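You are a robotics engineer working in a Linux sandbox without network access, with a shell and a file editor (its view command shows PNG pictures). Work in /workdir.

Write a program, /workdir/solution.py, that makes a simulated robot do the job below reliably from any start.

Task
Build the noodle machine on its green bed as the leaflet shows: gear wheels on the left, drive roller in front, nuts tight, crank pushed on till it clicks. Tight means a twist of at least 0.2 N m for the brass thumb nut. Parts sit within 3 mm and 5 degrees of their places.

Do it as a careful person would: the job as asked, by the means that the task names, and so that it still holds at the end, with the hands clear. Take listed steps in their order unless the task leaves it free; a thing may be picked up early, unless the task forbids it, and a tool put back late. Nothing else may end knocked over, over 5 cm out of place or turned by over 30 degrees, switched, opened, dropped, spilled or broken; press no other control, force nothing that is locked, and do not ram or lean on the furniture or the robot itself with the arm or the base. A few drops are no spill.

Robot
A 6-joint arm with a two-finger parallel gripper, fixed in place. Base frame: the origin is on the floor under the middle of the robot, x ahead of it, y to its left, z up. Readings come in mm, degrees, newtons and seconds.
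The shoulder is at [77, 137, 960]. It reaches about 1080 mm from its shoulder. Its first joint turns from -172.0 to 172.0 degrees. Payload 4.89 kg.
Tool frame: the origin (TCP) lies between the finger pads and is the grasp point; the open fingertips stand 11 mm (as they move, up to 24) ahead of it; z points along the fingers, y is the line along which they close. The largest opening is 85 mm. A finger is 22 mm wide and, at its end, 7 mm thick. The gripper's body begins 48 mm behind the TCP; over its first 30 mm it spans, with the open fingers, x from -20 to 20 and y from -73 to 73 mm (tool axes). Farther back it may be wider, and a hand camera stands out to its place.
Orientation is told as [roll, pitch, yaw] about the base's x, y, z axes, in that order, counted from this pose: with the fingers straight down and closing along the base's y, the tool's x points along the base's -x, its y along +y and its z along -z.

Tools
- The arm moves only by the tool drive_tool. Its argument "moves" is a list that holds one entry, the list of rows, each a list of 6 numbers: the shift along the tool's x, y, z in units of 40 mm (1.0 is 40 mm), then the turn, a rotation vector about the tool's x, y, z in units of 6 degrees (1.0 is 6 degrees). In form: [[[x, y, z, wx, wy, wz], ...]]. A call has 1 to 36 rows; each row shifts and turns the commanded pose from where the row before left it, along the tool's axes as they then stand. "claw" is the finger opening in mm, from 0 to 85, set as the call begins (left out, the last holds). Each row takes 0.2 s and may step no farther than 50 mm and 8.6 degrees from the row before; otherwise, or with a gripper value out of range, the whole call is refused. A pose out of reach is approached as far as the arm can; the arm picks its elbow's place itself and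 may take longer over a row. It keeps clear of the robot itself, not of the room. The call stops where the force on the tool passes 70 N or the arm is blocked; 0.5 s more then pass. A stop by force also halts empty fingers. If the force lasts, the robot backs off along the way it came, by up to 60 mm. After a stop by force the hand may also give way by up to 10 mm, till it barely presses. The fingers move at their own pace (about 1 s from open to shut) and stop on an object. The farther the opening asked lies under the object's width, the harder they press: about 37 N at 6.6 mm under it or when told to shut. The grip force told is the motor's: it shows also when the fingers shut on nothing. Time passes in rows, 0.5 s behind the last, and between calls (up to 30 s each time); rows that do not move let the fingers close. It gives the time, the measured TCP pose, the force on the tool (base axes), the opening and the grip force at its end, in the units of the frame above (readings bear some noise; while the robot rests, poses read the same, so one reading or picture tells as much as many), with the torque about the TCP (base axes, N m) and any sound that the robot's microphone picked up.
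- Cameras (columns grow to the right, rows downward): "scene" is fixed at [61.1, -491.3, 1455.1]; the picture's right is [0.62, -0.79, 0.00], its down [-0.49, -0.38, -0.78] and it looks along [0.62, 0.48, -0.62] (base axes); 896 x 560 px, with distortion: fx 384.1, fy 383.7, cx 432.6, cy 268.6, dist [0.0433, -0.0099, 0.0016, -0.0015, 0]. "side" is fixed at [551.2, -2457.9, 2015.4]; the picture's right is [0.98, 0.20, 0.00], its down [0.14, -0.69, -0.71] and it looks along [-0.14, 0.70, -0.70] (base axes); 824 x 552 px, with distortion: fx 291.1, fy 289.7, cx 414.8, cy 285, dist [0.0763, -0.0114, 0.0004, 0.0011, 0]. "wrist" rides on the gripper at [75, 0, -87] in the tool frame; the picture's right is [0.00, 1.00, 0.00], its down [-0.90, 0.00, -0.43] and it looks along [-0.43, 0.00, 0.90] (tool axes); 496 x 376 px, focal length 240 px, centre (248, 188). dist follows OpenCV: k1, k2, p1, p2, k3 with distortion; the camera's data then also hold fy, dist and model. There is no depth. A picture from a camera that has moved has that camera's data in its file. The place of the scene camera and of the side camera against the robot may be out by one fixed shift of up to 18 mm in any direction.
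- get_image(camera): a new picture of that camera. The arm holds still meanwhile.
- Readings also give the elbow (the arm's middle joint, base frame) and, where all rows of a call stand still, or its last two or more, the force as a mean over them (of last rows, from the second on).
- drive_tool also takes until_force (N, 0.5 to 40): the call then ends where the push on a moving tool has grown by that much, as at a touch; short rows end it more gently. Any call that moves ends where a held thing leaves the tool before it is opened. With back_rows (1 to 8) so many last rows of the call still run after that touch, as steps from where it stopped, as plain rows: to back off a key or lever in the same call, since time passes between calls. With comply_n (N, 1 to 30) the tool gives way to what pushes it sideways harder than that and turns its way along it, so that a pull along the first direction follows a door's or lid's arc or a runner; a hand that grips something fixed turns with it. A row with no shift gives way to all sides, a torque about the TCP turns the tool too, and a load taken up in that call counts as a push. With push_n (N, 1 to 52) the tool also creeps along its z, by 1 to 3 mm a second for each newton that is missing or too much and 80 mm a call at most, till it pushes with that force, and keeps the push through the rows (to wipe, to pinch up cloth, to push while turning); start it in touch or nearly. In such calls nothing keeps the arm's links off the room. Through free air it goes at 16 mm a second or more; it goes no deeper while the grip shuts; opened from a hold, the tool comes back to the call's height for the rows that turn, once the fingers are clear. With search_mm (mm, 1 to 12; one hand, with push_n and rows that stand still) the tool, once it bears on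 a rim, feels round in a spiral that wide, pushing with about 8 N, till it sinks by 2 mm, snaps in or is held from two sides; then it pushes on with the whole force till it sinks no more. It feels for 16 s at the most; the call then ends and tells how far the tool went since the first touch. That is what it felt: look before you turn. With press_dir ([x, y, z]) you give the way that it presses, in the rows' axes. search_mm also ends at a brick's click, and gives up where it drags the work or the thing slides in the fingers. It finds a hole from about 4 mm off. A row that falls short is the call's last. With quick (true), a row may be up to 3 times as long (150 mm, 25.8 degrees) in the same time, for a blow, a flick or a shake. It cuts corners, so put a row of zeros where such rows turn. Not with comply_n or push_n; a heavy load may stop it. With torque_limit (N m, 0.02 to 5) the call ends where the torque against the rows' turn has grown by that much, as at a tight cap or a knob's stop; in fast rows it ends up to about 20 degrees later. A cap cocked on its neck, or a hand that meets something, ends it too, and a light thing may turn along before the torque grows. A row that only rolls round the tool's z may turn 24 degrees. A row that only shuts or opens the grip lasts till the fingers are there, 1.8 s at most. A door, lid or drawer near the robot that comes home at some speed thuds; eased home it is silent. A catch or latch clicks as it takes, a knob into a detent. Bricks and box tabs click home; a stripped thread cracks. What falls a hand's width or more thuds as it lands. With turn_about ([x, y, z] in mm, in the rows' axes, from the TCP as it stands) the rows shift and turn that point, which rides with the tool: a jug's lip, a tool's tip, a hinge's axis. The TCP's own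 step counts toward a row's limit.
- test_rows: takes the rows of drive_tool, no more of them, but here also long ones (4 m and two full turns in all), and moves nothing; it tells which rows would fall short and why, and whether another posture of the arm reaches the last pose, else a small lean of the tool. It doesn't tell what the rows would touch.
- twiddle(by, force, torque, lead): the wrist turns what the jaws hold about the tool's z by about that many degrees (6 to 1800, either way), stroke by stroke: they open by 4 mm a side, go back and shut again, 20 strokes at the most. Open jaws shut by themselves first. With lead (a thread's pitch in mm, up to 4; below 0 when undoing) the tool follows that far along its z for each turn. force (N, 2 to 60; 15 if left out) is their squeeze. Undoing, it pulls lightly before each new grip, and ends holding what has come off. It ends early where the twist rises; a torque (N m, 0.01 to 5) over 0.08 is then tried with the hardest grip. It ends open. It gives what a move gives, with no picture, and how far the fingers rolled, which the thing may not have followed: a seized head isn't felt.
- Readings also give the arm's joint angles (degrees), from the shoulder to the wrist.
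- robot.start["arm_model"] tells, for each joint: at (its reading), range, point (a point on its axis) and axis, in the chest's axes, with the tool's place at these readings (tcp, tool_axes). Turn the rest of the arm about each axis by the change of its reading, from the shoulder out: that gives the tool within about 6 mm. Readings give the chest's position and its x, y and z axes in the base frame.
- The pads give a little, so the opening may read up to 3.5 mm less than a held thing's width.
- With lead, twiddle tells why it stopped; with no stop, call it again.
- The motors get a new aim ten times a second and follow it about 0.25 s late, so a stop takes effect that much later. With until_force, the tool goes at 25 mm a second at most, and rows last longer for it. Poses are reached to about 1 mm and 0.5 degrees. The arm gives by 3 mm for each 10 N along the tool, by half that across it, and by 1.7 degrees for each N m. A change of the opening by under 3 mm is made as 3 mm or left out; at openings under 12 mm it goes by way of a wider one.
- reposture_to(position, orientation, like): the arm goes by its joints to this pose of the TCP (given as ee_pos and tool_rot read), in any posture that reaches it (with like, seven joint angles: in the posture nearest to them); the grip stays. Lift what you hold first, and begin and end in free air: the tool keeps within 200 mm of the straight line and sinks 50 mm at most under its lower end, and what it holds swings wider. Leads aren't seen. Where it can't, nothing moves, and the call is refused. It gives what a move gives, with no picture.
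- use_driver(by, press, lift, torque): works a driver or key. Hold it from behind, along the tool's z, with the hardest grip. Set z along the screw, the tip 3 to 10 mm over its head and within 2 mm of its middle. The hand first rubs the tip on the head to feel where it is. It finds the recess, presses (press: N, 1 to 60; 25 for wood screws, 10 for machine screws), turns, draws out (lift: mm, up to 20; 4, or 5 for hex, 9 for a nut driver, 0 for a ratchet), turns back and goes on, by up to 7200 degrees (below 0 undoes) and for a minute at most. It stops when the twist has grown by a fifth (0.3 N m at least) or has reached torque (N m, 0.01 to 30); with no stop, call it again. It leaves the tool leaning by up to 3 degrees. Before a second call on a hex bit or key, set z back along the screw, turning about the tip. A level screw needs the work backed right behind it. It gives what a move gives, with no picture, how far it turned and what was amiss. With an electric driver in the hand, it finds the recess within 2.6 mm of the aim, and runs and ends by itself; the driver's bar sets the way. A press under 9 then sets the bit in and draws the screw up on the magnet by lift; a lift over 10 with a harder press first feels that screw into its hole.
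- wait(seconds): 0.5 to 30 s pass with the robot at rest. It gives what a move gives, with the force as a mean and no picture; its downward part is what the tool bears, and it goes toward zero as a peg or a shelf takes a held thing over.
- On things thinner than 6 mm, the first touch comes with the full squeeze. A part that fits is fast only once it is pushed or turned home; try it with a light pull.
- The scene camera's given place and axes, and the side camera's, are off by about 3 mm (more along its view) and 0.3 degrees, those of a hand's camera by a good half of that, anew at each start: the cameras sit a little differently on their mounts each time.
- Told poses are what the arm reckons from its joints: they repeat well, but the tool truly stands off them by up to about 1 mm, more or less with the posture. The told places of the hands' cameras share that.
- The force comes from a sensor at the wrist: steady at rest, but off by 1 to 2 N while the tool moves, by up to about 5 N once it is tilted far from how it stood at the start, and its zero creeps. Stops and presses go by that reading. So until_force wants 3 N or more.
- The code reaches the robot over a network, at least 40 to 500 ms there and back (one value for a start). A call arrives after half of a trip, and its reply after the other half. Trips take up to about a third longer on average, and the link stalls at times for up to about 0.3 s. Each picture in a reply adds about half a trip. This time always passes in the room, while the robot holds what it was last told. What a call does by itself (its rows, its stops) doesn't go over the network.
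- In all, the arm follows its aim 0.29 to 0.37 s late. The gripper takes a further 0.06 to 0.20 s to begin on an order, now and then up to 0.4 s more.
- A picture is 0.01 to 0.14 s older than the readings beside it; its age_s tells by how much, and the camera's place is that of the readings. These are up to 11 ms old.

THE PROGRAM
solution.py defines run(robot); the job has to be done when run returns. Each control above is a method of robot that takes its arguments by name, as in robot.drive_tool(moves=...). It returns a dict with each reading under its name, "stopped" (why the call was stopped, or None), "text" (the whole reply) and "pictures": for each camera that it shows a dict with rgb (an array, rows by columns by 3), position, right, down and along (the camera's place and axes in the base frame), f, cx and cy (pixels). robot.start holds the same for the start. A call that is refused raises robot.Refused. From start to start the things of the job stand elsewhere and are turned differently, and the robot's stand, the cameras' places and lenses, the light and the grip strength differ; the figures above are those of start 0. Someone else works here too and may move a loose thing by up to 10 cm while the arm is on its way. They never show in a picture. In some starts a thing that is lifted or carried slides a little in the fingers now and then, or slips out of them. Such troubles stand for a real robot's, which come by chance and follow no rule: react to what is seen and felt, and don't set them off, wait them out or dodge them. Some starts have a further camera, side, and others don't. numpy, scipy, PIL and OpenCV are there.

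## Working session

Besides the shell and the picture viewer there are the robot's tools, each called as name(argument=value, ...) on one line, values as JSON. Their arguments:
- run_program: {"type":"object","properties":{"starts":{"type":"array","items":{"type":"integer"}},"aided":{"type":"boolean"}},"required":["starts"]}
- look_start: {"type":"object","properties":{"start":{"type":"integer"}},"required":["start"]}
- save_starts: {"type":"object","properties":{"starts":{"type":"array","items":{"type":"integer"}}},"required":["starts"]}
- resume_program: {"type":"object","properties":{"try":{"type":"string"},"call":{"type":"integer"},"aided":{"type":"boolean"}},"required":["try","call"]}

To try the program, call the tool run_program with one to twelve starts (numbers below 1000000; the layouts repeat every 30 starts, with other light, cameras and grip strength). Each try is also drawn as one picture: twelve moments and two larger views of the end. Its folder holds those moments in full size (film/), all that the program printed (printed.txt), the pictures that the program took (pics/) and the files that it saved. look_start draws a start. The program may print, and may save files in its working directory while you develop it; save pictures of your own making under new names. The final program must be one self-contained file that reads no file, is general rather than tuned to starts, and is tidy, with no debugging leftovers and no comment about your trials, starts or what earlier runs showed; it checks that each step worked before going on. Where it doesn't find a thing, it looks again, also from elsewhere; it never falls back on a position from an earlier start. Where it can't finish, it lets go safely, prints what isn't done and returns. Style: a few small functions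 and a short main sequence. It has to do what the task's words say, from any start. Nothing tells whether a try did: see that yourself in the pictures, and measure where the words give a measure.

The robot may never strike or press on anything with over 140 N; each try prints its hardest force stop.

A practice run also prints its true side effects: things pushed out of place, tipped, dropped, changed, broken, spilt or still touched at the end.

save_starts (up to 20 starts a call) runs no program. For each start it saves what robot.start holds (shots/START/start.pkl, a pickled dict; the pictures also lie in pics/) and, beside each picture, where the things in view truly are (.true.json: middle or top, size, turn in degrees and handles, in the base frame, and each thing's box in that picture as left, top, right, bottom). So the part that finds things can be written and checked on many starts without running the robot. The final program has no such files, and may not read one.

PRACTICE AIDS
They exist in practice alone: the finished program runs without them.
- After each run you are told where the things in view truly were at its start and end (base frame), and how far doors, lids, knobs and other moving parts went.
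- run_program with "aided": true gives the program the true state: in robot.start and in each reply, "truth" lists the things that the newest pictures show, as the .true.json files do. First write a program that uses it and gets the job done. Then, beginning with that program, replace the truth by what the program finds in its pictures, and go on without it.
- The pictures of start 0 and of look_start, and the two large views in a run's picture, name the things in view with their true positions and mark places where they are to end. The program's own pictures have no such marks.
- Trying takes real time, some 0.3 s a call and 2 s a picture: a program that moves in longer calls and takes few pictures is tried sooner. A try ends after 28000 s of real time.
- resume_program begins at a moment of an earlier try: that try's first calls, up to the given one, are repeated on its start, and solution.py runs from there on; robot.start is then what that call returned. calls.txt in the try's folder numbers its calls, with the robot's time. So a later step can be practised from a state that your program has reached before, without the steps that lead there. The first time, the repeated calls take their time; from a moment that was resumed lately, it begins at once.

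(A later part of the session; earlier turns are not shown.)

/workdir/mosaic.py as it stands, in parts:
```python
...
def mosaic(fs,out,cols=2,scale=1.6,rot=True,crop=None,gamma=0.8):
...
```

```bash
cd /workdir; cat src/c_view.py src/d_search.py
```

```text
# ---------------------------------------------------------------- pictures

MOUNT = shift(75.3, 0, -87) @ turn(y=-25.47) @ turn(z=90)


class View:
    """A picture of the hand camera, with the tool's pose and the things that may hide others."""

    def __init__(self, picture, correction):
        self.told = np.eye(4)
        self.told[:3, :3] = Rotation.from_matrix(
            np.transpose([picture[key] for key in ("right", "down", "along")])).as_matrix()
        self.told[:3, 3] = picture["position"]
        self.pose, self.tool = self.told @ correction, self.told @ inv(MOUNT)
        self.focal, self.centre = picture["f"], np.array([picture["cx"], picture["cy"]]) - 0.5
        self.rgb = cv2.GaussianBlur(picture["rgb"].astype(np.float32), (0, 0), 0.6)
        self.things = []

    def project(self, points):
        local = (points - self.pose[:3, 3]) @ self.pose[:3, :3]
        return local[..., :2] / np.maximum(local[..., 2:], 1.0) * self.focal + self.centre

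    def inside(self, pixels, border=3):
        return np.all((pixels > border) & (pixels < np.array(self.rgb.shape[1::-1]) - 1 - border), axis=-1)

    def sample(self, pixels):
        return cv2.remap(self.rgb, pixels.astype(np.float32), None, cv2.INTER_CUBIC,
                         borderMode=cv2.BORDER_REPLICATE)

    def shows(self, points):
        """Which points are in the picture and behind none of the known things."""
        shown = self.inside(self.project(points))
        for shape, pose in self.things:
            if shown.any():
                back = inv(pose)
                shown[shown] = ~shape.hides(apply(back, points[shown]), apply(back, self.pose[:3, 3]), -0.8)
        return shown

    def outline(self, shape, pose):
        """The visible edge points of a shape (own frame), their pixels and their normals."""
        eye = apply(inv(pose), self.pose[:3, 3])
        points, tangents = shape.edges(eye)
        keep = ~shape.hides(points, eye)
        keep[keep] = self.shows(apply(pose, points[keep]))
        points, tangents = points[keep], tangents[keep]
        pixels = self.project(apply(pose, points))
        along = unit(self.project(apply(pose, points + 0.1 * tangents)) - pixels)
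        return points, pixels, along[:, ::-1] * (-1, 1)

    def find_edges(self, pixels, normals, reach):
        """How far along each normal the most likely edge lies, and how clear it is (0 to 1)."""
        if not len(pixels):
            return np.zeros(0), np.zeros(0)
        steps = np.arange(-reach - 1, reach + 1.1, 0.5)
        lines = pixels[:, None] + steps[:, None] * normals[:, None]
        along = (normals[:, ::-1] * (-1, 1))[:, None]
        before, on, after = (self.sample(lines + side * along) for side in (-1.2, 0, 1.2))
        colours = (before + on + after) / 3
        crooked = ((after - before)[:, 2:-2] ** 2).mean(axis=-1) / 2.4 ** 2
        slope = norm(colours[:, 2:] - colours[:, :-2], axis=-1) / np.sqrt(3)
        left, peak, right = slope[:, :-2], slope[:, 1:-1], slope[:, 2:]
        offsets = steps[2:-2] + 0.25 * (right - left) / np.maximum(2 * peak - left - right, 1e-3)
        clear = np.where((peak >= left) & (peak > right), peak ** 2 / (peak ** 2 + 2 * crooked + 16), 0)
        merit = clear * peak ** 0.3 / (1 + (offsets / reach) ** 2)
        best = np.arange(len(pixels)), merit.argmax(axis=1)
        return np.where(clear[best] > 0, offsets[best], 0), clear[best]


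def settle(place, sigmas, reaches=(6, 4, 3, 2, 1.5, 1.5)):
    """Finds the parameters that lay edge models on the edges in pictures.

    place(parameters) yields (view, shape, pose) for every model in every picture, and sigmas
    says how far each parameter is expected from zero. Also returns the share of the visible
    edge points that found an edge, and their number.
    """
    sigmas = np.array(sigmas, float)
    values = np.zeros(len(sigmas))
    for reach in reaches:
        outlines = [(view, *view.outline(shape, pose)) for view, shape, pose in place(values)]
        offsets, clear = np.hstack([view.find_edges(*rest, reach) for view, _, *rest in outlines])

        def moved(trial):
            return np.concatenate([((view.project(apply(pose, points)) - pixels) * normals).sum(axis=1)
                                   for (view, _, pose), (_, points, pixels, normals) in zip(place(trial), outlines)])

        slopes = np.transpose([moved(values + step) * 100 for step in np.eye(len(values)) / 100])
        change = np.zeros(len(values))
        for _ in range(6):
            weights = clear / (1 + ((offsets - slopes @ change) / (0.25 * reach)) ** 2) ** 2
            change = np.linalg.solve(slopes.T * weights @ slopes + np.diag(sigmas ** -2.0),
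                                     slopes.T @ (weights * offsets) - values / sigmas ** 2)
        values = values + change
    found = clear * (np.abs(offsets - slopes @ change) < 0.8)
    return values, found.sum() / max(len(found), 1), len(found)


# ---------------------------------------------------------------- finding things

CELL, BINS = 2.5, 12
UPRIGHT = (8, 8, 0.5, 0.01, 0.01, 6)


def table_colour(views):
    """The colour of the table's top: the most common grey in the pictures."""
    colours = np.vstack([view.rgb[:240:4, ::4].reshape(-1, 3) for view in views]).clip(min=0) + 4
    tint = np.log(colours[:, ::2] / colours[:, 1:2])
    return np.median(colours[(norm(tint, axis=1) < 0.2) & (colours[:, 1] > 70)], axis=0)


def likeness(colours, white, kind):
    """How well colours suit a kind of part, from 0 to 1."""
    logs = np.log((colours.clip(min=0) + 4) / white)
    traits = np.stack([logs[..., 0] - logs[..., 1], logs[..., 2] - logs[..., 1], logs.mean(axis=-1)], axis=-1)
    beyond = np.maximum(kind.colour[0] - traits, traits - kind.colour[1]).clip(min=0) / (0.05, 0.05, 0.2)
    return np.exp(-(beyond ** 2).sum(axis=-1)).astype(np.float32)


class Plan:
    """A picture as it looks laid on level planes, on a square grid round a centre."""

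    def __init__(self, view, centre, radius):
        self.view, self.levels = view, {}
        ticks = np.arange(-radius - 130, radius + 131, CELL)
        self.grid = np.stack(np.meshgrid(ticks + centre[0], ticks + centre[1]), axis=-1)
        self.rim = int(130 / CELL)

    def level(self, z):
        """The colours at height z, and for each direction how much they look like an edge."""
        z = 4 * round(z / 4)
        if z not in self.levels:
            pixels = self.view.project(np.dstack([self.grid, np.full(self.grid.shape[:2], z)]))
            colours = self.view.sample(pixels) * self.view.inside(pixels)[..., None]
            dx, dy = (cv2.Sobel(colours, cv2.CV_32F, *order) / 8 for order in ((1, 0), (0, 1)))
            xx, xy, yy = (dx * dx).mean(axis=2), (dx * dy).mean(axis=2), (dy * dy).mean(axis=2)
            edges = []
            for angle in np.arange(BINS) * np.pi / BINS:
                c, s = float(np.cos(angle)), float(np.sin(angle))
                across = xx * s * s - 2 * xy * s * c + yy * c * c
                edge = across / (4 * (xx + yy) - 3 * across + 16)
                edge = (edge + cv2.dilate(edge, np.ones((3, 3)))) / 2
                edges.append(edge - 0.6 * cv2.blur(edge, (11, 11)))
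            self.levels[z] = colours, edges
        return self.levels[z]

    def shifted(self, image, offset):
        x, y = np.rint(offset[:2] / CELL).astype(int).clip(-self.rim, self.rim) + self.rim
        size = len(image) - 2 * self.rim
        return image[y:y + size, x:x + size]

    def sweep(self, kind, rest, white, count):
        """The poses at which the top edges and the colour of a kind of part fit best."""
        points, tangents = top_edges(kind.shape, rest)
        spots = apply(rest, kind.spots)
        suits = likeness(self.level(spots[:, 2].mean())[0], white, kind)
        period = kind.period if rest[2, 2] > 0.9 else 360
        yaws = np.arange(0, period or 1, 200 / np.ptp(points[:, :2], axis=0).max() * 2)
        best = np.zeros(self.shifted(suits, np.zeros(2)).shape, np.float32)
        best_yaw = best.copy()
        for yaw in yaws:
            bins = np.rint((heading(tangents.T) + yaw) * BINS / 180).astype(int) % BINS
            score = sum(self.shifted(self.level(p[2])[1][k], p) for p, k in zip(apply(turn(z=yaw), points), bins))
            score *= sum(self.shifted(suits, p) for p in apply(turn(z=yaw), spots)) / len(spots) / len(points)
            best_yaw[score > best] = yaw
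            best = np.maximum(best, score)
        rows, columns = np.nonzero((best == cv2.dilate(best, np.ones((7, 7)))) & (best > 0.1))
        order = np.argsort(-best[rows, columns])[:count]
        return [shift(*self.grid[r + self.rim, c + self.rim]) @ turn(z=best_yaw[r, c]) @ rest
                for r, c in zip(rows[order], columns[order])]


def top_edges(shape, rest):
    """Some sixty points of the level edges that show from anywhere above a thing at rest."""
    back = inv(rest)
    points, tangents = shape.edges(apply(back, (0.1, 0.1, 1e5)))
    tangents = tangents @ rest[:3, :3].T
    keep = np.abs(tangents[:, 2]) < 0.5
    for i, j in CORNERS:
        keep &= ~shape.hides(points, apply(back, (2e4 * i, 2e4 * j, 1e5)), 1.0)
    every = np.flatnonzero(keep)[::max(1, keep.sum() // 60)]
    return apply(rest, points[every]), tangents[every]


def level_move(pose, step):
    """The pose after a step that is given in the base's axes, about the thing's own origin."""
    return shift(*pose[:3, 3]) @ nudge(step) @ shift(*-pose[:3, 3]) @ pose


def fit(views, kind, pose, white, sigmas=UPRIGHT, reaches=(4, 3, 2, 1.5)):
    """The pose near a guess that fits the pictures best, and how sure that is, from 0 to 1."""
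    views = [view for view in views if view.shows(apply(pose, kind.spots)).mean() > 0.3]
    if not views:
        return pose, 0.0
    step, share, count = settle(lambda step: [(view, kind.shape, level_move(pose, step)) for view in views],
                                sigmas, reaches)
    pose = level_move(pose, step)
    spots = apply(pose, kind.spots)
    colours = np.vstack([view.sample(view.project(spots)[None])[0][view.shows(spots)] for view in views])
    suits = min(1.0, 1.4 * likeness(colours, white, kind).sum() / max(len(colours), 1))
    return pose, share * suits * min(1.0, count / (0.3 * len(kind.shape.edges(1e3 * EZ)[0])))


def search(plans, kind, white, rests, count=3):
    """Likely places of a kind of part, the surest first."""
    views = [plan.view for plan in plans]
    guesses = []
    for plan, rest in itertools.product(plans, rests):
        for guess in plan.sweep(kind, shift(z=TABLE) @ rest, white, count):
            if all(norm(between(guess, other) / (1, 1, 1, 1, 1, 2)) > 5 for other in guesses):
                guesses.append(guess)
    return sorted((fit(views, kind, guess, white) for guess in guesses), key=lambda found: -found[1])
```

```bash
cd /workdir; cat src/e_arm.py src/f_bench.py src/z_main.py; cat dev.py
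```

```text
# ---------------------------------------------------------------- the arm

class Kinematics:
    """The arm's joints, for telling ahead what is in reach and where the links go."""

    def __init__(self, start):
        model, moving = start["arm_model"], [0, 1, 3, 4, 5, 6]
        self.home, self.axes = np.array(model["at"])[moving], unit(np.array(model["axis"])[moving])
        self.points = np.array(model["point"])[moving] + start["chest position"]
        self.limits = np.array(model["range"])[moving] + np.outer((5, 5, 8, 5, 5, 6), (1, -1))
        self.limits[4] = 25, 155
        self.tool = shift(*np.add(model["tcp"], start["chest position"]))
        self.tool[:3, :3] = Rotation.from_matrix(np.transpose(model["tool_axes"])).as_matrix()

    def forward(self, joints):
        """The tool's pose, and a point and the axis of each joint."""
        pose, points, axes = np.eye(4), [], []
        for point, axis, angle in zip(self.points, self.axes, joints - self.home):
            points.append(apply(pose, point))
            axes.append(pose[:3, :3] @ axis)
            pose = pose @ shift(*point) @ turn(*axis * angle) @ shift(*-point)
        return pose @ self.tool, np.array(points), np.array(axes)

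    def bearing(self, point):
        return heading(point[:2] - self.points[0, :2])

    def solve(self, pose):
        """The joint angles for a pose of the tool, or None if it is out of reach."""
        first = self.bearing(pose[:3, 3]) - 12
        joints = np.array([first, 20, 90, 110, 90, (first - heading(-pose[:3, 0]) + 180) % 360 - 180])
        for _ in range(25):
            now, points, axes = self.forward(joints)
            error = (between(now, pose).reshape(2, 3) @ now[:3, :3].T).ravel()
            if norm(error) < 0.01:
                joints[5] = (joints[5] + 180) % 360 - 180
                return joints if np.all((joints > self.limits[:, 0]) & (joints < self.limits[:, 1])) else None
            slopes = np.r_[np.radians(np.cross(axes, now[:3, 3] - points)).T, axes.T]
            step = np.linalg.lstsq(slopes, error, rcond=None)[0]
            joints = joints + step * min(1, 25 / np.abs(step).max())
        return None

    def links(self, joints):
        """Points along the forearm and the wrist; the links are about 60 mm thick round them."""
        tool, points, _ = self.forward(joints)
        chain = [*points[2:], apply(tool, (0, 0, -190))]
        return np.vstack([np.linspace(a, b, 8) for a, b in zip(chain, chain[1:])])


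def waypoints(start, goal, step):
    """Poses on the straight way between two poses, each within one row's reach of the last."""
    way = between(start, goal)
    count = int(max(norm(way[:3]) / step, norm(way[3:]) / 7.5)) + 1
    return [start @ nudge(way * (index + 1) / count) for index in range(count)]


class Arm:
    """Moves the tool to poses, and keeps track of the pose that it was last told."""

    def __init__(self, robot):
        self.robot, self.kinematics = robot, Kinematics(robot.start)
        self.correction, self.bias = np.eye(4), np.zeros(3)
        self.read(robot.start)
        self.aim = self.pose

    def read(self, reply):
        self.reply, self.width = reply, reply["width"]
        self.force = np.array(reply.get("mean force", reply["wrist_force"]), float)
        self.pose = shift(*reply["ee_pos"] + self.bias)
        self.pose[:3, :3] = Rotation.from_euler("xyz", reply["tool_rot"], degrees=True).as_matrix() @ DOWN[:3, :3]

    def drive(self, poses, still=2, **options):
        """Goes through the poses and rests; returns why it was stopped, if it was."""
        rows = [between(a, b) / (40, 40, 40, 6, 6, 6) for a, b in zip([self.aim, *poses], poses)]
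        rows += [np.zeros(6)] * still
        while rows:
            self.read(self.robot.drive_tool(moves=[np.array(rows[:36]).tolist()], **options))
            rows = rows[36:]
            if self.reply["stopped"]:
                self.aim = self.pose
                return self.reply["stopped"]
        self.aim = poses[-1] if poses else self.aim
        return None

    def follow(self, poses, **options):
        """Goes through poses in free air, where the reading also tells how the aim has drifted."""
        stopped = self.drive(poses, **options)
        if stopped:
            raise Trouble(f"the arm was stopped: {stopped}")
        drift = between(self.aim, self.pose)
        self.aim = self.aim @ nudge(drift * (0.5 if norm(drift[:3]) < 1 else 0.9))

    def move(self, goal, step=35.0, **options):
        self.follow(waypoints(self.aim, goal, step), **options)

    def align(self, goal):
        """Moves to a pose as closely as the arm can."""
        for _ in range(4):
            self.move(goal, 10)
            if np.abs(between(goal, self.pose) / (0.4, 0.4, 0.5, 0.3, 0.3, 0.3)).max() < 1:
                return

    def touch(self, goal, force, step=4.0):
        """Moves slowly towards a pose; tells whether a push of that force ended the move."""
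        return bool(self.drive(waypoints(self.aim, goal, step), until_force=force))

    def claw(self, width):
        self.drive([], still=1, claw=width)

    def look(self):
        view = View(self.robot.get_image(camera="wrist")["pictures"]["wrist"], self.correction)
        view.things = [(jaws_shape(round(self.width)), view.tool)]
        change = 0.5 * (view.tool[:3, 3] - self.pose[:3, 3])
        self.bias = self.bias + change
        self.aim, self.pose = shift(*change) @ self.aim, shift(*change) @ self.pose
        return view


# ---------------------------------------------------------------- the bench

class Thing:
    def __init__(self, kind, pose):
        self.kind, self.pose = kind, pose

    @property
    def solid(self):
        return self.kind.shape, self.pose


class Bench:
    """What stands where on the table, and how the hand gets round it."""

    def __init__(self, arm):
        self.arm, self.white, self.bed, self.leaflet = arm, None, None, None
        self.loose, self.built = [], []
        self.held = None

    def things(self, but=None):
        return [thing.solid for thing in (self.bed, self.leaflet, *self.loose, *self.built)
                if thing and thing is not but]

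    def clearance(self, tool, width, but=None):
        """How near the hand and the arm come to things at a pose; below 0 if it can't be taken."""
        joints = self.arm.kinematics.solve(tool)
        if joints is None:
            return -100.0
        hand = [(jaws_shape(round(width)), tool), (WRIST, tool)]
        links = self.arm.kinematics.links(joints)
        gaps = [gap(piece, thing) for piece in hand for thing in self.things(but)
                if thing[0] is LEAFLET.shape or norm(thing[1][:3, 3] - tool[:3, 3]) < 320]
        gaps += [apply(pose, shape.cloud)[:, 2].min() - TABLE + 4 for shape, pose in hand]
        if self.leaflet:
            gaps.append(LEAFLET.shape.distance(apply(inv(self.leaflet.pose), links), 100) - 62)
        return min(*gaps, links[:, 2].min() - TABLE - 120)

    def route(self, goal, height):
        """The way to a goal that goes up to a height, across and down, or None if out of reach."""
        start, kinematics = self.arm.aim, self.arm.kinematics
        ends = [shift(z=max(0, height - pose[2, 3])) @ pose for pose in (start, goal)]
        a, b = (kinematics.solve(pose) for pose in ends)
        if a is None or b is None:
            return None
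        count = int(max(norm(ends[1][:3, 3] - ends[0][:3, 3]) / 35, np.abs(b - a).sum() / 12)) + 1
        corners = [start]
        for share in np.linspace(0, 1, count + 1):
            pose = kinematics.forward(a + share * (b - a))[0]
            pose[:3, 3] = ends[0][:3, 3] + share * (ends[1][:3, 3] - ends[0][:3, 3])
            corners.append(pose)
        corners.append(goal)
        return [pose for a, b in zip(corners, corners[1:]) if norm(between(a, b)) > 0.05
                for pose in waypoints(a, b, 40)]

    def travel(self, goal, **options):
        """Takes the hand to a goal by the lowest way that clears everything."""
        routes = []
        for height in (950, 990, 1040, 1100):
            way = self.route(goal, height)
            if way is not None:
                routes.append((min((self.clearance(pose, 85) for pose in way[2:-2:2]), default=25), way))
                if routes[-1][0] > 15:
                    break
        if not routes:
            raise Trouble("a place is out of reach")
        self.arm.follow(max(routes, key=lambda route: route[0])[1], **options)

    def viewpoint(self, target, distance, yaw=None):
        """A free pose of the tool from which the camera sees a point from above."""
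        bearing = self.arm.kinematics.bearing(target)
        for lean, more, swing in itertools.product((0, 10, 20, 30, 40), (0, 40), (0, -30, 30)):
            tool = turn(z=(bearing if yaw is None else yaw) + swing) @ turn(y=-lean) @ DOWN
            tool = shift(*target - apply(tool @ MOUNT, (0, -0.12 * distance, distance + more))) @ tool
            if self.clearance(tool, 85) > 15:
                return tool
        return None

    def look_at(self, target, distance, yaw=None):
        tool = self.viewpoint(np.array(target, float), distance, yaw)
        if tool is None:
            raise Trouble("there is no free view of a place")
        self.travel(tool, claw=85)
        return self.arm.look()

    def find_bed(self):
        """Looks over the table from high up, in several directions if need be."""
        for bearing in (0, -35, 35, -70, 70):
            self.travel(turn(z=bearing) @ shift(540, 0, 1200) @ DOWN, claw=85)
            view = self.arm.look()
            self.white = table_colour([view])
            plan = Plan(view, apply(turn(z=bearing), (620, 0, 0)), 420)
            for pose, sure in search([plan], BED, self.white, BED.rests)[:1]:
                if sure > 0.55:
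                    away = pose[:2, 1] @ pose[:2, 3] > 0
                    self.bed = Thing(BED, pose if away else pose @ turn(z=180))
                    return view
        raise Trouble("the green bed is not to be seen")

    def calibrate(self):
        """Looks at the bed from several sides, to learn its pose and how the camera sits."""
        bed, pads = self.bed.pose, pads_shape()
        views = [self.look_at(apply(bed, (0, 0, 45)), 270, heading(bed[:3, 1]) + swing)
                 for swing in (90, 30, -30, -90)]
        bare = [copy.copy(view) for view in views]
        for view in bare:
            view.things = []

        def place(values):
            for view, twin in zip(views, bare):
                view.pose = twin.pose = view.told @ nudge(values[:6])
                yield view, BED.shape, level_move(bed, values[6:])
                yield twin, pads, view.tool

        values, share, _ = settle(place, (2, 2, 2, 0.2, 0.2, 0.2, 8, 8, 3, 0.01, 0.01, 5), (8, 6, 4, 3, 2, 1.5, 1.5))
        if share < 0.5:
            raise Trouble("the bed does not show clearly")
        self.arm.correction, self.bed.pose = nudge(values[:6]), level_move(bed, values[6:])
        self.white = table_colour(views)
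        debug("cal", values[:6], share, self.bed.pose[:3, 3], heading(self.bed.pose[:3, 1]), self.white, self.arm.bias)


def debug(*a):
    print(*[np.round(x,2) if isinstance(x,(float,np.ndarray,np.floating)) else x for x in a], file=LOG, flush=True)
import sys; LOG=sys.stdout
np.set_printoptions(suppress=True,precision=2,linewidth=160)

def run(robot):
    arm=Arm(robot); bench=Bench(arm)
    bench.find_bed(); bench.calibrate()
    for x,y in [(230,-90),(0,-90),(-230,-90),(-260,110),(-260,290),(0,150),(230,130)]:
        bench.look_at(apply(bench.bed.pose,(x,y,0)),370)
    import pickle; pickle.dump((arm.correction,bench.bed.pose,bench.white),open('cal.pkl','wb'))
import glob,os,pickle,json,sys,time
for _f in sorted(glob.glob('/workdir/src/*.py')): exec(compile(open(_f).read(),_f,'exec'))
from geo import load
from rect import pad
def draw(view,items,scale=3,margin=15,full=False,rad=14):
    im=cv2.resize((255*(view.rgb[:,:,::-1].clip(0,255)/255)**0.75).astype(np.uint8),None,fx=scale,fy=scale,interpolation=cv2.INTER_CUBIC)
    allp=[]
    for shape,pose in items:
        p,px,n=view.outline(shape,pose); o,c=view.find_edges(px,n,1.5); allp.append(px)
        for q,oo,cc in zip(px,o,c):
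            cv2.circle(im,tuple(int(v) for v in ((q+0.5)*scale*16-8)),rad,(0,255,0) if cc>0.4 and abs(oo)<0.8 else (0,0,255),-1,cv2.LINE_AA,4)
    if not full and sum(map(len,allp)):
        a=np.vstack(allp); lo=np.maximum(a.min(0)-margin,0)*scale; hi=(a.max(0)+margin)*scale
        im=im[int(lo[1]):int(hi[1]),int(lo[0]):int(hi[0])]
    return np.ascontiguousarray(im[::-1,::-1])
def truth(s):
    T={}
    for c in ['scene','wrist','side']:
        try: t=json.load(open(f'/workdir/shots/{s%30}/pics/000_{c}.true.json'))
        except: continue
        for x in t['things']: T[(x['name'],tuple(x['centre']))]=x
    return list(T.values())
np.set_printoptions(suppress=True,precision=2,linewidth=160)
```

run_program(starts=[0,1,2,3])

```text
start 0: the program ran to its end; ended at 40 s after 24 calls; force stops 0; side effects: none; picture: runs/008_start0/film.png
truly, at the start (base frame, mm): flour pan middle [772.0, -282.0, 751.0], turned -43.0 degrees; side cheek middle [430.0, -232.0, 768.0], turned 109.0 degrees; bearing block middle [530.0, -99.0, 760.0], turned 47.0 degrees; top bar middle [547.0, -263.0, 752.0], turned 30.0 degrees; side cheek middle [665.0, -341.0, 768.0], turned -53.0 degrees; bearing block middle [642.0, -411.0, 760.0], turned -47.0 degrees; top bar middle [571.0, -402.0, 752.0], turned -42.0 degrees; noodle comb middle [714.0, 117.0, 773.0], turned -128.0 degrees; noodle comb middle [740.0, 97.0, 773.0], turned -128.0 degrees; grooved roller middle [773.0, 77.0, 780.0], turned -38.0 degrees; grooved roller middle [809.0, 50.0, 780.0], turned -38.0 degrees; long drive roller middle [843.0, 12.0, 780.0], turned -38.0 degrees; short smooth roller middle [891.0, -13.0, 780.0], turned -38.0 degrees; dough hopper middle [1065.0, -174.0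, 760.0], turned 104.0 degrees; brass thumb nut middle [379.0, -301.0, 748.0], turned -157.0 degrees; brass thumb nut middle [479.0, -341.0, 748.0], turned -160.0 degrees
truly, at the end (base frame, mm): flour pan middle [772.0, -282.0, 751.0], turned -43.0 degrees; side cheek middle [430.0, -232.0, 768.0], turned 109.0 degrees; bearing block middle [530.0, -99.0, 760.0], turned 47.0 degrees; top bar middle [547.0, -263.0, 752.0], turned 30.0 degrees; side cheek middle [665.0, -341.0, 768.0], turned -53.0 degrees; bearing block middle [642.0, -411.0, 760.0], turned -47.0 degrees; top bar middle [571.0, -402.0, 752.0], turned -42.0 degrees; noodle comb middle [714.0, 117.0, 773.0], turned -128.0 degrees; noodle comb middle [740.0, 97.0, 773.0], turned -128.0 degrees; grooved roller middle [773.0, 77.0, 780.0], turned -38.0 degrees; grooved roller middle [809.0, 50.0, 780.0], turned -38.0 degrees; long drive roller middle [843.0, 12.0, 780.0], turned -38.0 degrees; short smooth roller middle [891.0, -13.0, 780.0], turned -38.0 degrees; dough hopper middle [1065.0, -174.0, 760.0], turned 104.0 degrees; brass thumb nut middle [379.0, -301.0, 748.0], turned -157.0 degrees; brass thumb nut middle [479.0, -341.0, 748.0], turned -160.0 degrees
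cal [ 0.24 -2.    1.4  -0.   -0.07 -0.12] 0.84 [ 661.65 -137.29  751.6 ] -44.93 [124.39 127.16 128.29] [0.61 0.35 0.08]

start 1: the program ran to its end; ended at 48 s after 24 calls; force stops 0; side effects: none; picture: runs/008_start1/film.png
truly, at the start (base frame, mm): flour pan middle [634.0, 356.0, 751.0], turned 11.0 degrees; side cheek middle [299.0, 366.0, 768.0], turned -85.0 degrees; bearing block middle [318.0, 86.0, 760.0], turned 78.0 degrees; top bar middle [359.0, 337.0, 752.0], turned 97.0 degrees; side cheek middle [639.0, 222.0, 768.0], turned -4.0 degrees; bearing block middle [616.0, 110.0, 760.0], turned -38.0 degrees; top bar middle [449.0, 133.0, 752.0], turned -110.0 degrees; noodle comb middle [352.0, 548.0, 773.0], turned -91.0 degrees; noodle comb middle [384.0, 547.0, 773.0], turned -91.0 degrees; grooved roller middle [424.0, 551.0, 780.0], turned -1.0 degrees; grooved roller middle [469.0, 549.0, 780.0], turned -1.0 degrees; long drive roller middle [518.0, 540.0, 780.0], turned -1.0 degrees; short smooth roller middle [572.0, 547.0, 780.0], turned -1.0 degrees; dough hopper middle [792.0, 581.0, 760.0], turned 56.0 degrees; brass thumb nut middle [370.0, -14.0, 748.0], turned -104.0 degrees; brass thumb nut middle [508.0, 47.0, 748.0], turned -95.0 degrees
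truly, at the end (base frame, mm): flour pan middle [634.0, 356.0, 751.0], turned 11.0 degrees; side cheek middle [299.0, 366.0, 768.0], turned -85.0 degrees; bearing block middle [318.0, 86.0, 760.0], turned 78.0 degrees; top bar middle [359.0, 337.0, 752.0], turned 97.0 degrees; side cheek middle [639.0, 222.0, 768.0], turned -4.0 degrees; bearing block middle [616.0, 110.0, 760.0], turned -38.0 degrees; top bar middle [449.0, 133.0, 752.0], turned -110.0 degrees; noodle comb middle [352.0, 548.0, 773.0], turned -91.0 degrees; noodle comb middle [384.0, 547.0, 773.0], turned -91.0 degrees; grooved roller middle [424.0, 551.0, 780.0], turned -1.0 degrees; grooved roller middle [469.0, 549.0, 780.0], turned -1.0 degrees; long drive roller middle [518.0, 540.0, 780.0], turned -1.0 degrees; short smooth roller middle [572.0, 547.0, 780.0], turned -1.0 degrees; dough hopper middle [792.0, 581.0, 760.0], turned 56.0 degrees; brass thumb nut middle [370.0, -14.0, 748.0], turned -104.0 degrees; brass thumb nut middle [508.0, 47.0, 748.0], turned -95.0 degrees
cal [ 0.05 -0.77 -0.86 -0.06 -0.04 -0.1 ] 0.85 [465.36 319.5  751.89] -0.15 [138.97 138.25 136.72] [ 0.33 -0.75 -0.07]

start 2: the program ran to its end; ended at 44 s after 24 calls; force stops 0; side effects: none; picture: runs/008_start2/film.png
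truly, at the start (base frame, mm): flour pan middle [838.0, -115.0, 751.0], turned 48.0 degrees; side cheek middle [413.0, -89.0, 768.0], turned 34.0 degrees; bearing block middle [501.0, -146.0, 760.0], turned -77.0 degrees; top bar middle [477.0, -227.0, 752.0], turned -44.0 degrees; side cheek middle [564.0, 5.0, 768.0], turned 21.0 degrees; bearing block middle [714.0, -249.0, 760.0], turned 173.0 degrees; top bar middle [616.0, -294.0, 752.0], turned 139.0 degrees; noodle comb middle [784.0, 198.0, 773.0], turned -137.0 degrees; noodle comb middle [805.0, 174.0, 773.0], turned -137.0 degrees; grooved roller middle [835.0, 149.0, 780.0], turned -47.0 degrees; grooved roller middle [866.0, 116.0, 780.0], turned -47.0 degrees; long drive roller middle [894.0, 74.0, 780.0], turned -47.0 degrees; short smooth roller middle [937.0, 41.0, 780.0], turned -47.0 degrees; dough hopper middle [1060.0, -105.0, 760.0], turned 63.0 degrees; brass thumb nut middle [356.0, -192.0, 748.0], turned -136.0 degrees; brass thumb nut middle [391.0, -234.0, 748.0], turned -104.0 degrees
truly, at the end (base frame, mm): flour pan middle [838.0, -115.0, 751.0], turned 48.0 degrees; side cheek middle [413.0, -89.0, 768.0], turned 34.0 degrees; bearing block middle [501.0, -146.0, 760.0], turned -77.0 degrees; top bar middle [477.0, -227.0, 752.0], turned -44.0 degrees; side cheek middle [564.0, 5.0, 768.0], turned 21.0 degrees; bearing block middle [714.0, -249.0, 760.0], turned 173.0 degrees; top bar middle [616.0, -294.0, 752.0], turned 139.0 degrees; noodle comb middle [784.0, 198.0, 773.0], turned -137.0 degrees; noodle comb middle [805.0, 174.0, 773.0], turned -137.0 degrees; grooved roller middle [835.0, 149.0, 780.0], turned -47.0 degrees; grooved roller middle [866.0, 116.0, 780.0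], turned -47.0 degrees; long drive roller middle [894.0, 74.0, 780.0], turned -47.0 degrees; short smooth roller middle [937.0, 41.0, 780.0], turned -47.0 degrees; dough hopper middle [1060.0, -105.0, 760.0], turned 63.0 degrees; brass thumb nut middle [356.0, -192.0, 748.0], turned -136.0 degrees; brass thumb nut middle [391.0, -234.0, 748.0], turned -104.0 degrees
cal [ 0.35  1.82  0.69 -0.02  0.02 -0.05] 0.82 [661.2  -67.27 751.73] -45.05 [135.65 140.86 143.79] [-0.33 -0.87 -0.34]

start 3: the program ran to its end; ended at 47 s after 24 calls; force stops 0; side effects: none; picture: runs/008_start3/film.png
truly, at the start (base frame, mm): flour pan middle [729.0, -310.0, 751.0], turned -41.0 degrees; side cheek middle [581.0, -262.0, 768.0], turned 108.0 degrees; bearing block middle [636.0, -10.0, 760.0], turned 55.0 degrees; top bar middle [446.0, -250.0, 752.0], turned -37.0 degrees; side cheek middle [472.0, -138.0, 768.0], turned -130.0 degrees; bearing block middle [808.0, -219.0, 760.0], turned 126.0 degrees; top bar middle [541.0, -364.0, 752.0], turned -18.0 degrees; noodle comb middle [793.0, 62.0, 773.0], turned -131.0 degrees; noodle comb middle [818.0, 42.0, 773.0], turned -131.0 degrees; grooved roller middle [850.0, 19.0, 780.0], turned -41.0 degrees; grooved roller middle [884.0, -10.0, 780.0], turned -41.0 degrees; long drive roller middle [917.0, -49.0, 780.0], turned -41.0 degrees; short smooth roller middle [962.0, -77.0, 780.0], turned -41.0 degrees; dough hopper middle [1101.0, -219.0, 760.0], turned 65.0 degrees; brass thumb nut middle [411.0, -289.0, 748.0], turned -125.0 degrees; brass thumb nut middle [346.0, -232.0, 748.0], turned -98.0 degrees
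truly, at the end (base frame, mm): flour pan middle [729.0, -310.0, 751.0], turned -41.0 degrees; side cheek middle [581.0, -262.0, 768.0], turned 108.0 degrees; bearing block middle [636.0, -10.0, 760.0], turned 55.0 degrees; top bar middle [446.0, -250.0, 752.0], turned -37.0 degrees; side cheek middle [472.0, -138.0, 768.0], turned -130.0 degrees; bearing block middle [808.0, -219.0, 760.0], turned 126.0 degrees; top bar middle [541.0, -364.0, 752.0], turned -18.0 degrees; noodle comb middle [793.0, 62.0, 773.0], turned -131.0 degrees; noodle comb middle [818.0, 42.0, 773.0], turned -131.0 degrees; grooved roller middle [850.0, 19.0, 780.0], turned -41.0 degrees; grooved roller middle [884.0, -10.0, 780.0], turned -41.0 degrees; long drive roller middle [917.0, -49.0, 780.0], turned -41.0 degrees; short smooth roller middle [962.0, -77.0, 780.0], turned -41.0 degrees; dough hopper middle [1101.0, -219.0, 760.0], turned 65.0 degrees; brass thumb nut middle [411.0, -289.0, 748.0], turned -125.0 degrees; brass thumb nut middle [346.0, -232.0, 748.0], turned -98.0 degrees
cal [ 0.03 -0.36 -0.31  0.03  0.06  0.09] 0.84 [ 661.33 -137.22  751.96] -45.06 [135.28 135.83 128.51] [-0.07  0.68 -0.15]
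```

View /workdir/start0/pics/000_scene.png

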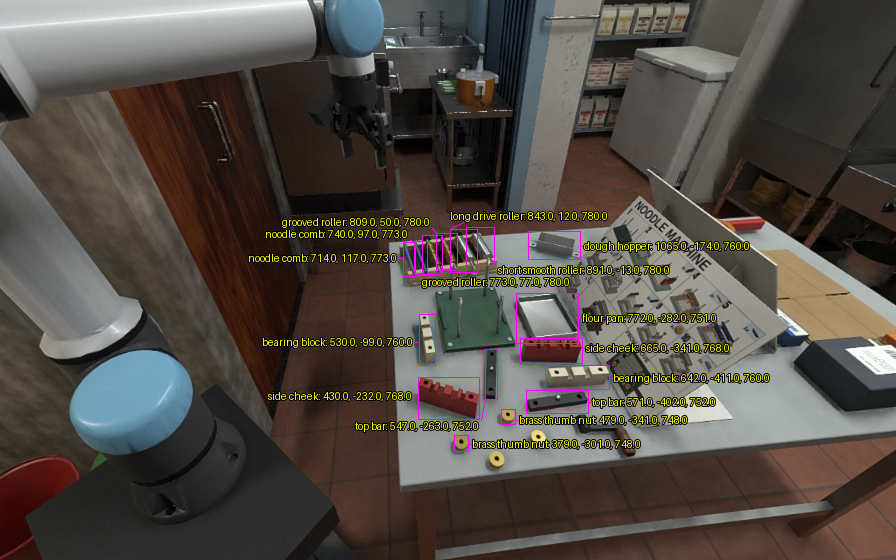

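```bash
cd /workdir; cat mosaic.py; ls runs/008_start1/pics; python3 -c "
from mosaic import mosaic
import glob
fs=sorted(glob.glob('runs/008_start1/pics/*wrist.png'))[-12:]
mosaic(fs,'v/s1.png',4,0.9,True)
"
```

```text
import cv2,glob,numpy as np,sys
def mosaic(fs,out,cols=2,scale=1.6,rot=True,crop=None,gamma=0.8):
    t=[]
    for f in fs:
        i=cv2.imread(f) if isinstance(f,str) else f
        if rot: i=cv2.rotate(i,cv2.ROTATE_180)
        if crop: i=i[crop[1]:crop[3],crop[0]:crop[2]]
        i=(255*(i/255.)**gamma).astype(np.uint8)
        i=cv2.resize(i,None,fx=scale,fy=scale,interpolation=cv2.INTER_CUBIC)
        if isinstance(f,str): cv2.putText(i,f.split('/')[-1],(5,20),0,0.6,(0,255,255),2)
        t.append(i)
    while len(t)%cols: t.append(t[0]*0)
    cv2.imwrite(out,np.vstack([np.hstack(t[k:k+cols]) for k in range(0,len(t),cols)]))
000_scene.json
000_scene.png
000_side.json
000_side.png
000_wrist.json
000_wrist.png
002_wrist.json
002_wrist.png
005_wrist.json
005_wrist.png
007_wrist.json
007_wrist.png
010_wrist.json
010_wrist.png
012_wrist.json
012_wrist.png
015_wrist.json
015_wrist.png
017_wrist.json
017_wrist.png
020_wrist.json
020_wrist.png
022_wrist.json
022_wrist.png
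025_wrist.json
025_wrist.png
027_wrist.json
027_wrist.png
030_wrist.json
030_wrist.png
```

View /workdir/v/s1.png

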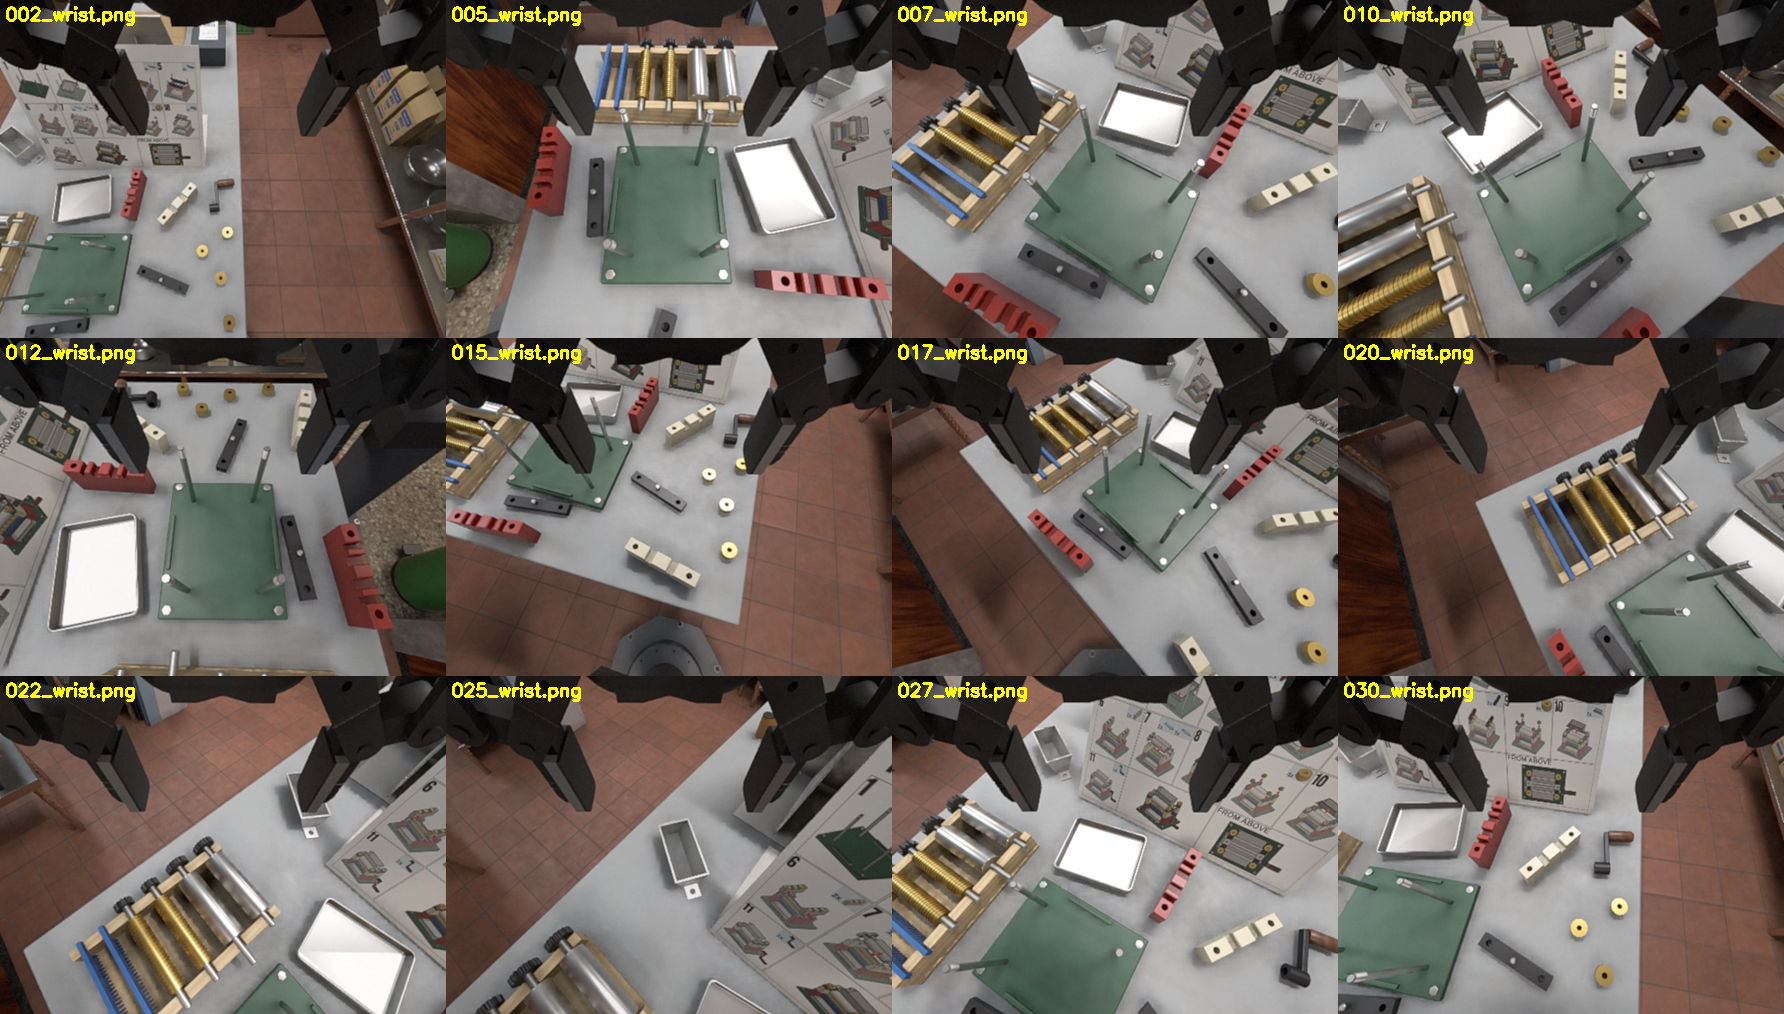

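```bash
cd /workdir; cat geo.py | head -40; cat d6.py; cat runs/008_start1/calls.txt | head -30; cat runs/008_start1/pics/005_wrist.json
```

```text
import numpy as np, cv2, json, pickle
from scipy.spatial.transform import Rotation as Rot
def ray(cam,uv):
    uv=np.atleast_2d(np.asarray(uv,float))
    K=np.array([[cam['f'],0,cam['cx']],[0,cam.get('fy',cam['f']),cam['cy']],[0,0,1]])
    n=cv2.undistortPoints(uv[:,None],K,np.array(cam.get('dist',np.zeros(5)),float))[:,0]
    return n[:,:1]*np.array(cam['right'])+n[:,1:]*np.array(cam['down'])+np.array(cam['along'])
def hit(cam,uv,z):
    d=ray(cam,uv); p=np.array(cam['position'],float)
    return p+d*((z-p[2])/d[:,2])[:,None]
def proj(cam,P):
    P=np.atleast_2d(P)-np.array(cam['position'])
    x=P@np.array(cam['right']);y=P@np.array(cam['down']);z=P@np.array(cam['along'])
    x=x/z;y=y/z
    k1,k2,p1,p2,k3=cam.get('dist',np.zeros(5)); r=x*x+y*y
    s=1+k1*r+k2*r*r+k3*r**3
    return np.stack([cam['f']*(x*s+2*p1*x*y+p2*(r+2*x*x))+cam['cx'],cam.get('fy',cam['f'])*(y*s+p1*(r+2*y*y)+2*p2*x*y)+cam['cy']],-1)
def tri(obs):
    A=np.zeros((3,3));b=np.zeros(3)
    for cam,uv in obs:
        d=ray(cam,uv)[0];d/=np.linalg.norm(d);M=np.eye(3)-np.outer(d,d);A+=M;b+=M@np.array(cam['position'])
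    return np.linalg.solve(A,b)
def load(path):
    c=json.load(open(path[:-4]+'.json')); c['rgb']=cv2.imread(path)[:,:,::-1].copy(); return c
def start(s): return pickle.load(open(f'/workdir/shots/{s}/start.pkl','rb'))
from dev import *
MOUNT=nudge([75.3,0,-87,-19.95,-19.98,88.36])
ims=[]; R={}
for s in range(0,30,2):
    d=pickle.load(open(f'shots/{s}/start.pkl','rb')); v=View(d['pictures']['wrist'],d['width'])
    v.things=[(jaws_shape(85),v.told@inv(MOUNT))]
    T=truth(s); white=table_colour([v]); t0=time.time()
    plan=Plan(v,np.mean([t['centre'] for t in T],0),380); items=[]
    for k in [BED]+KIT:
        F=search([plan],k,white,k.rests[:1],k.count+2)
        tr=[np.array(t['centre']) for t in T if t['name']==k.name]
        good=[q for p,q in F if tr and min(norm(p[:2,3]-c[:2]) for c in tr)<9]
        bad=[q for p,q in F if tr and min(norm(p[:2,3]-c[:2]) for c in tr)>=9]
        vis=sum(v.shows(c+np.array([[0,0,0],[50,0,0],[-50,0,0],[0,50,0],[0,-50,0.]])).all() for c in tr)
        r=R.setdefault(k.name,[[],[],0]); r[0]+=good; r[1]+=bad; r[2]+=vis
        if not tr and F: r[0].append(F[0][1]); r[1]+=[q for p,q in F[1:]]
        items+=[(k.shape,p) for p,q in F[:k.count] if q>0.45]
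    if s in (0,2,14,16): ims.append(draw(v,items,1.7,full=True,rad=8))
    if s==0: print(time.time()-t0)
for n,(g,b,vis) in R.items(): print(f'{n:20} vis {vis} found {len(g)}',np.sort(g)[:8],'false',np.sort(b)[::-1][:5])
cv2.imwrite('v/a.png',pad(ims,2))
1 2.3 s drive_tool
2 2.6 s get_image
3 7.5 s drive_tool
4 7.8 s get_image
5 11.7 s drive_tool
6 12.0 s get_image
7 15.8 s drive_tool
8 16.1 s get_image
9 20.0 s drive_tool
10 20.3 s get_image
11 26.4 s drive_tool
12 26.7 s get_image
13 29.8 s drive_tool
14 30.1 s get_image
15 32.9 s drive_tool
16 33.2 s get_image
17 35.9 s drive_tool
18 36.2 s get_image
19 39.5 s drive_tool
20 39.8 s get_image
21 44.2 s drive_tool
22 44.5 s get_image
23 47.4 s drive_tool
24 47.7 s get_image
{"position": [467.1, 234.1, 1054.0], "right": [-1.0, 0.0032, -0.003], "down": [0.0015, 0.9025, 0.4305], "along": [0.0042, 0.4305, -0.9025], "f": 239.8, "cx": 248.0, "cy": 188.0, "age_s": 0.116}
```

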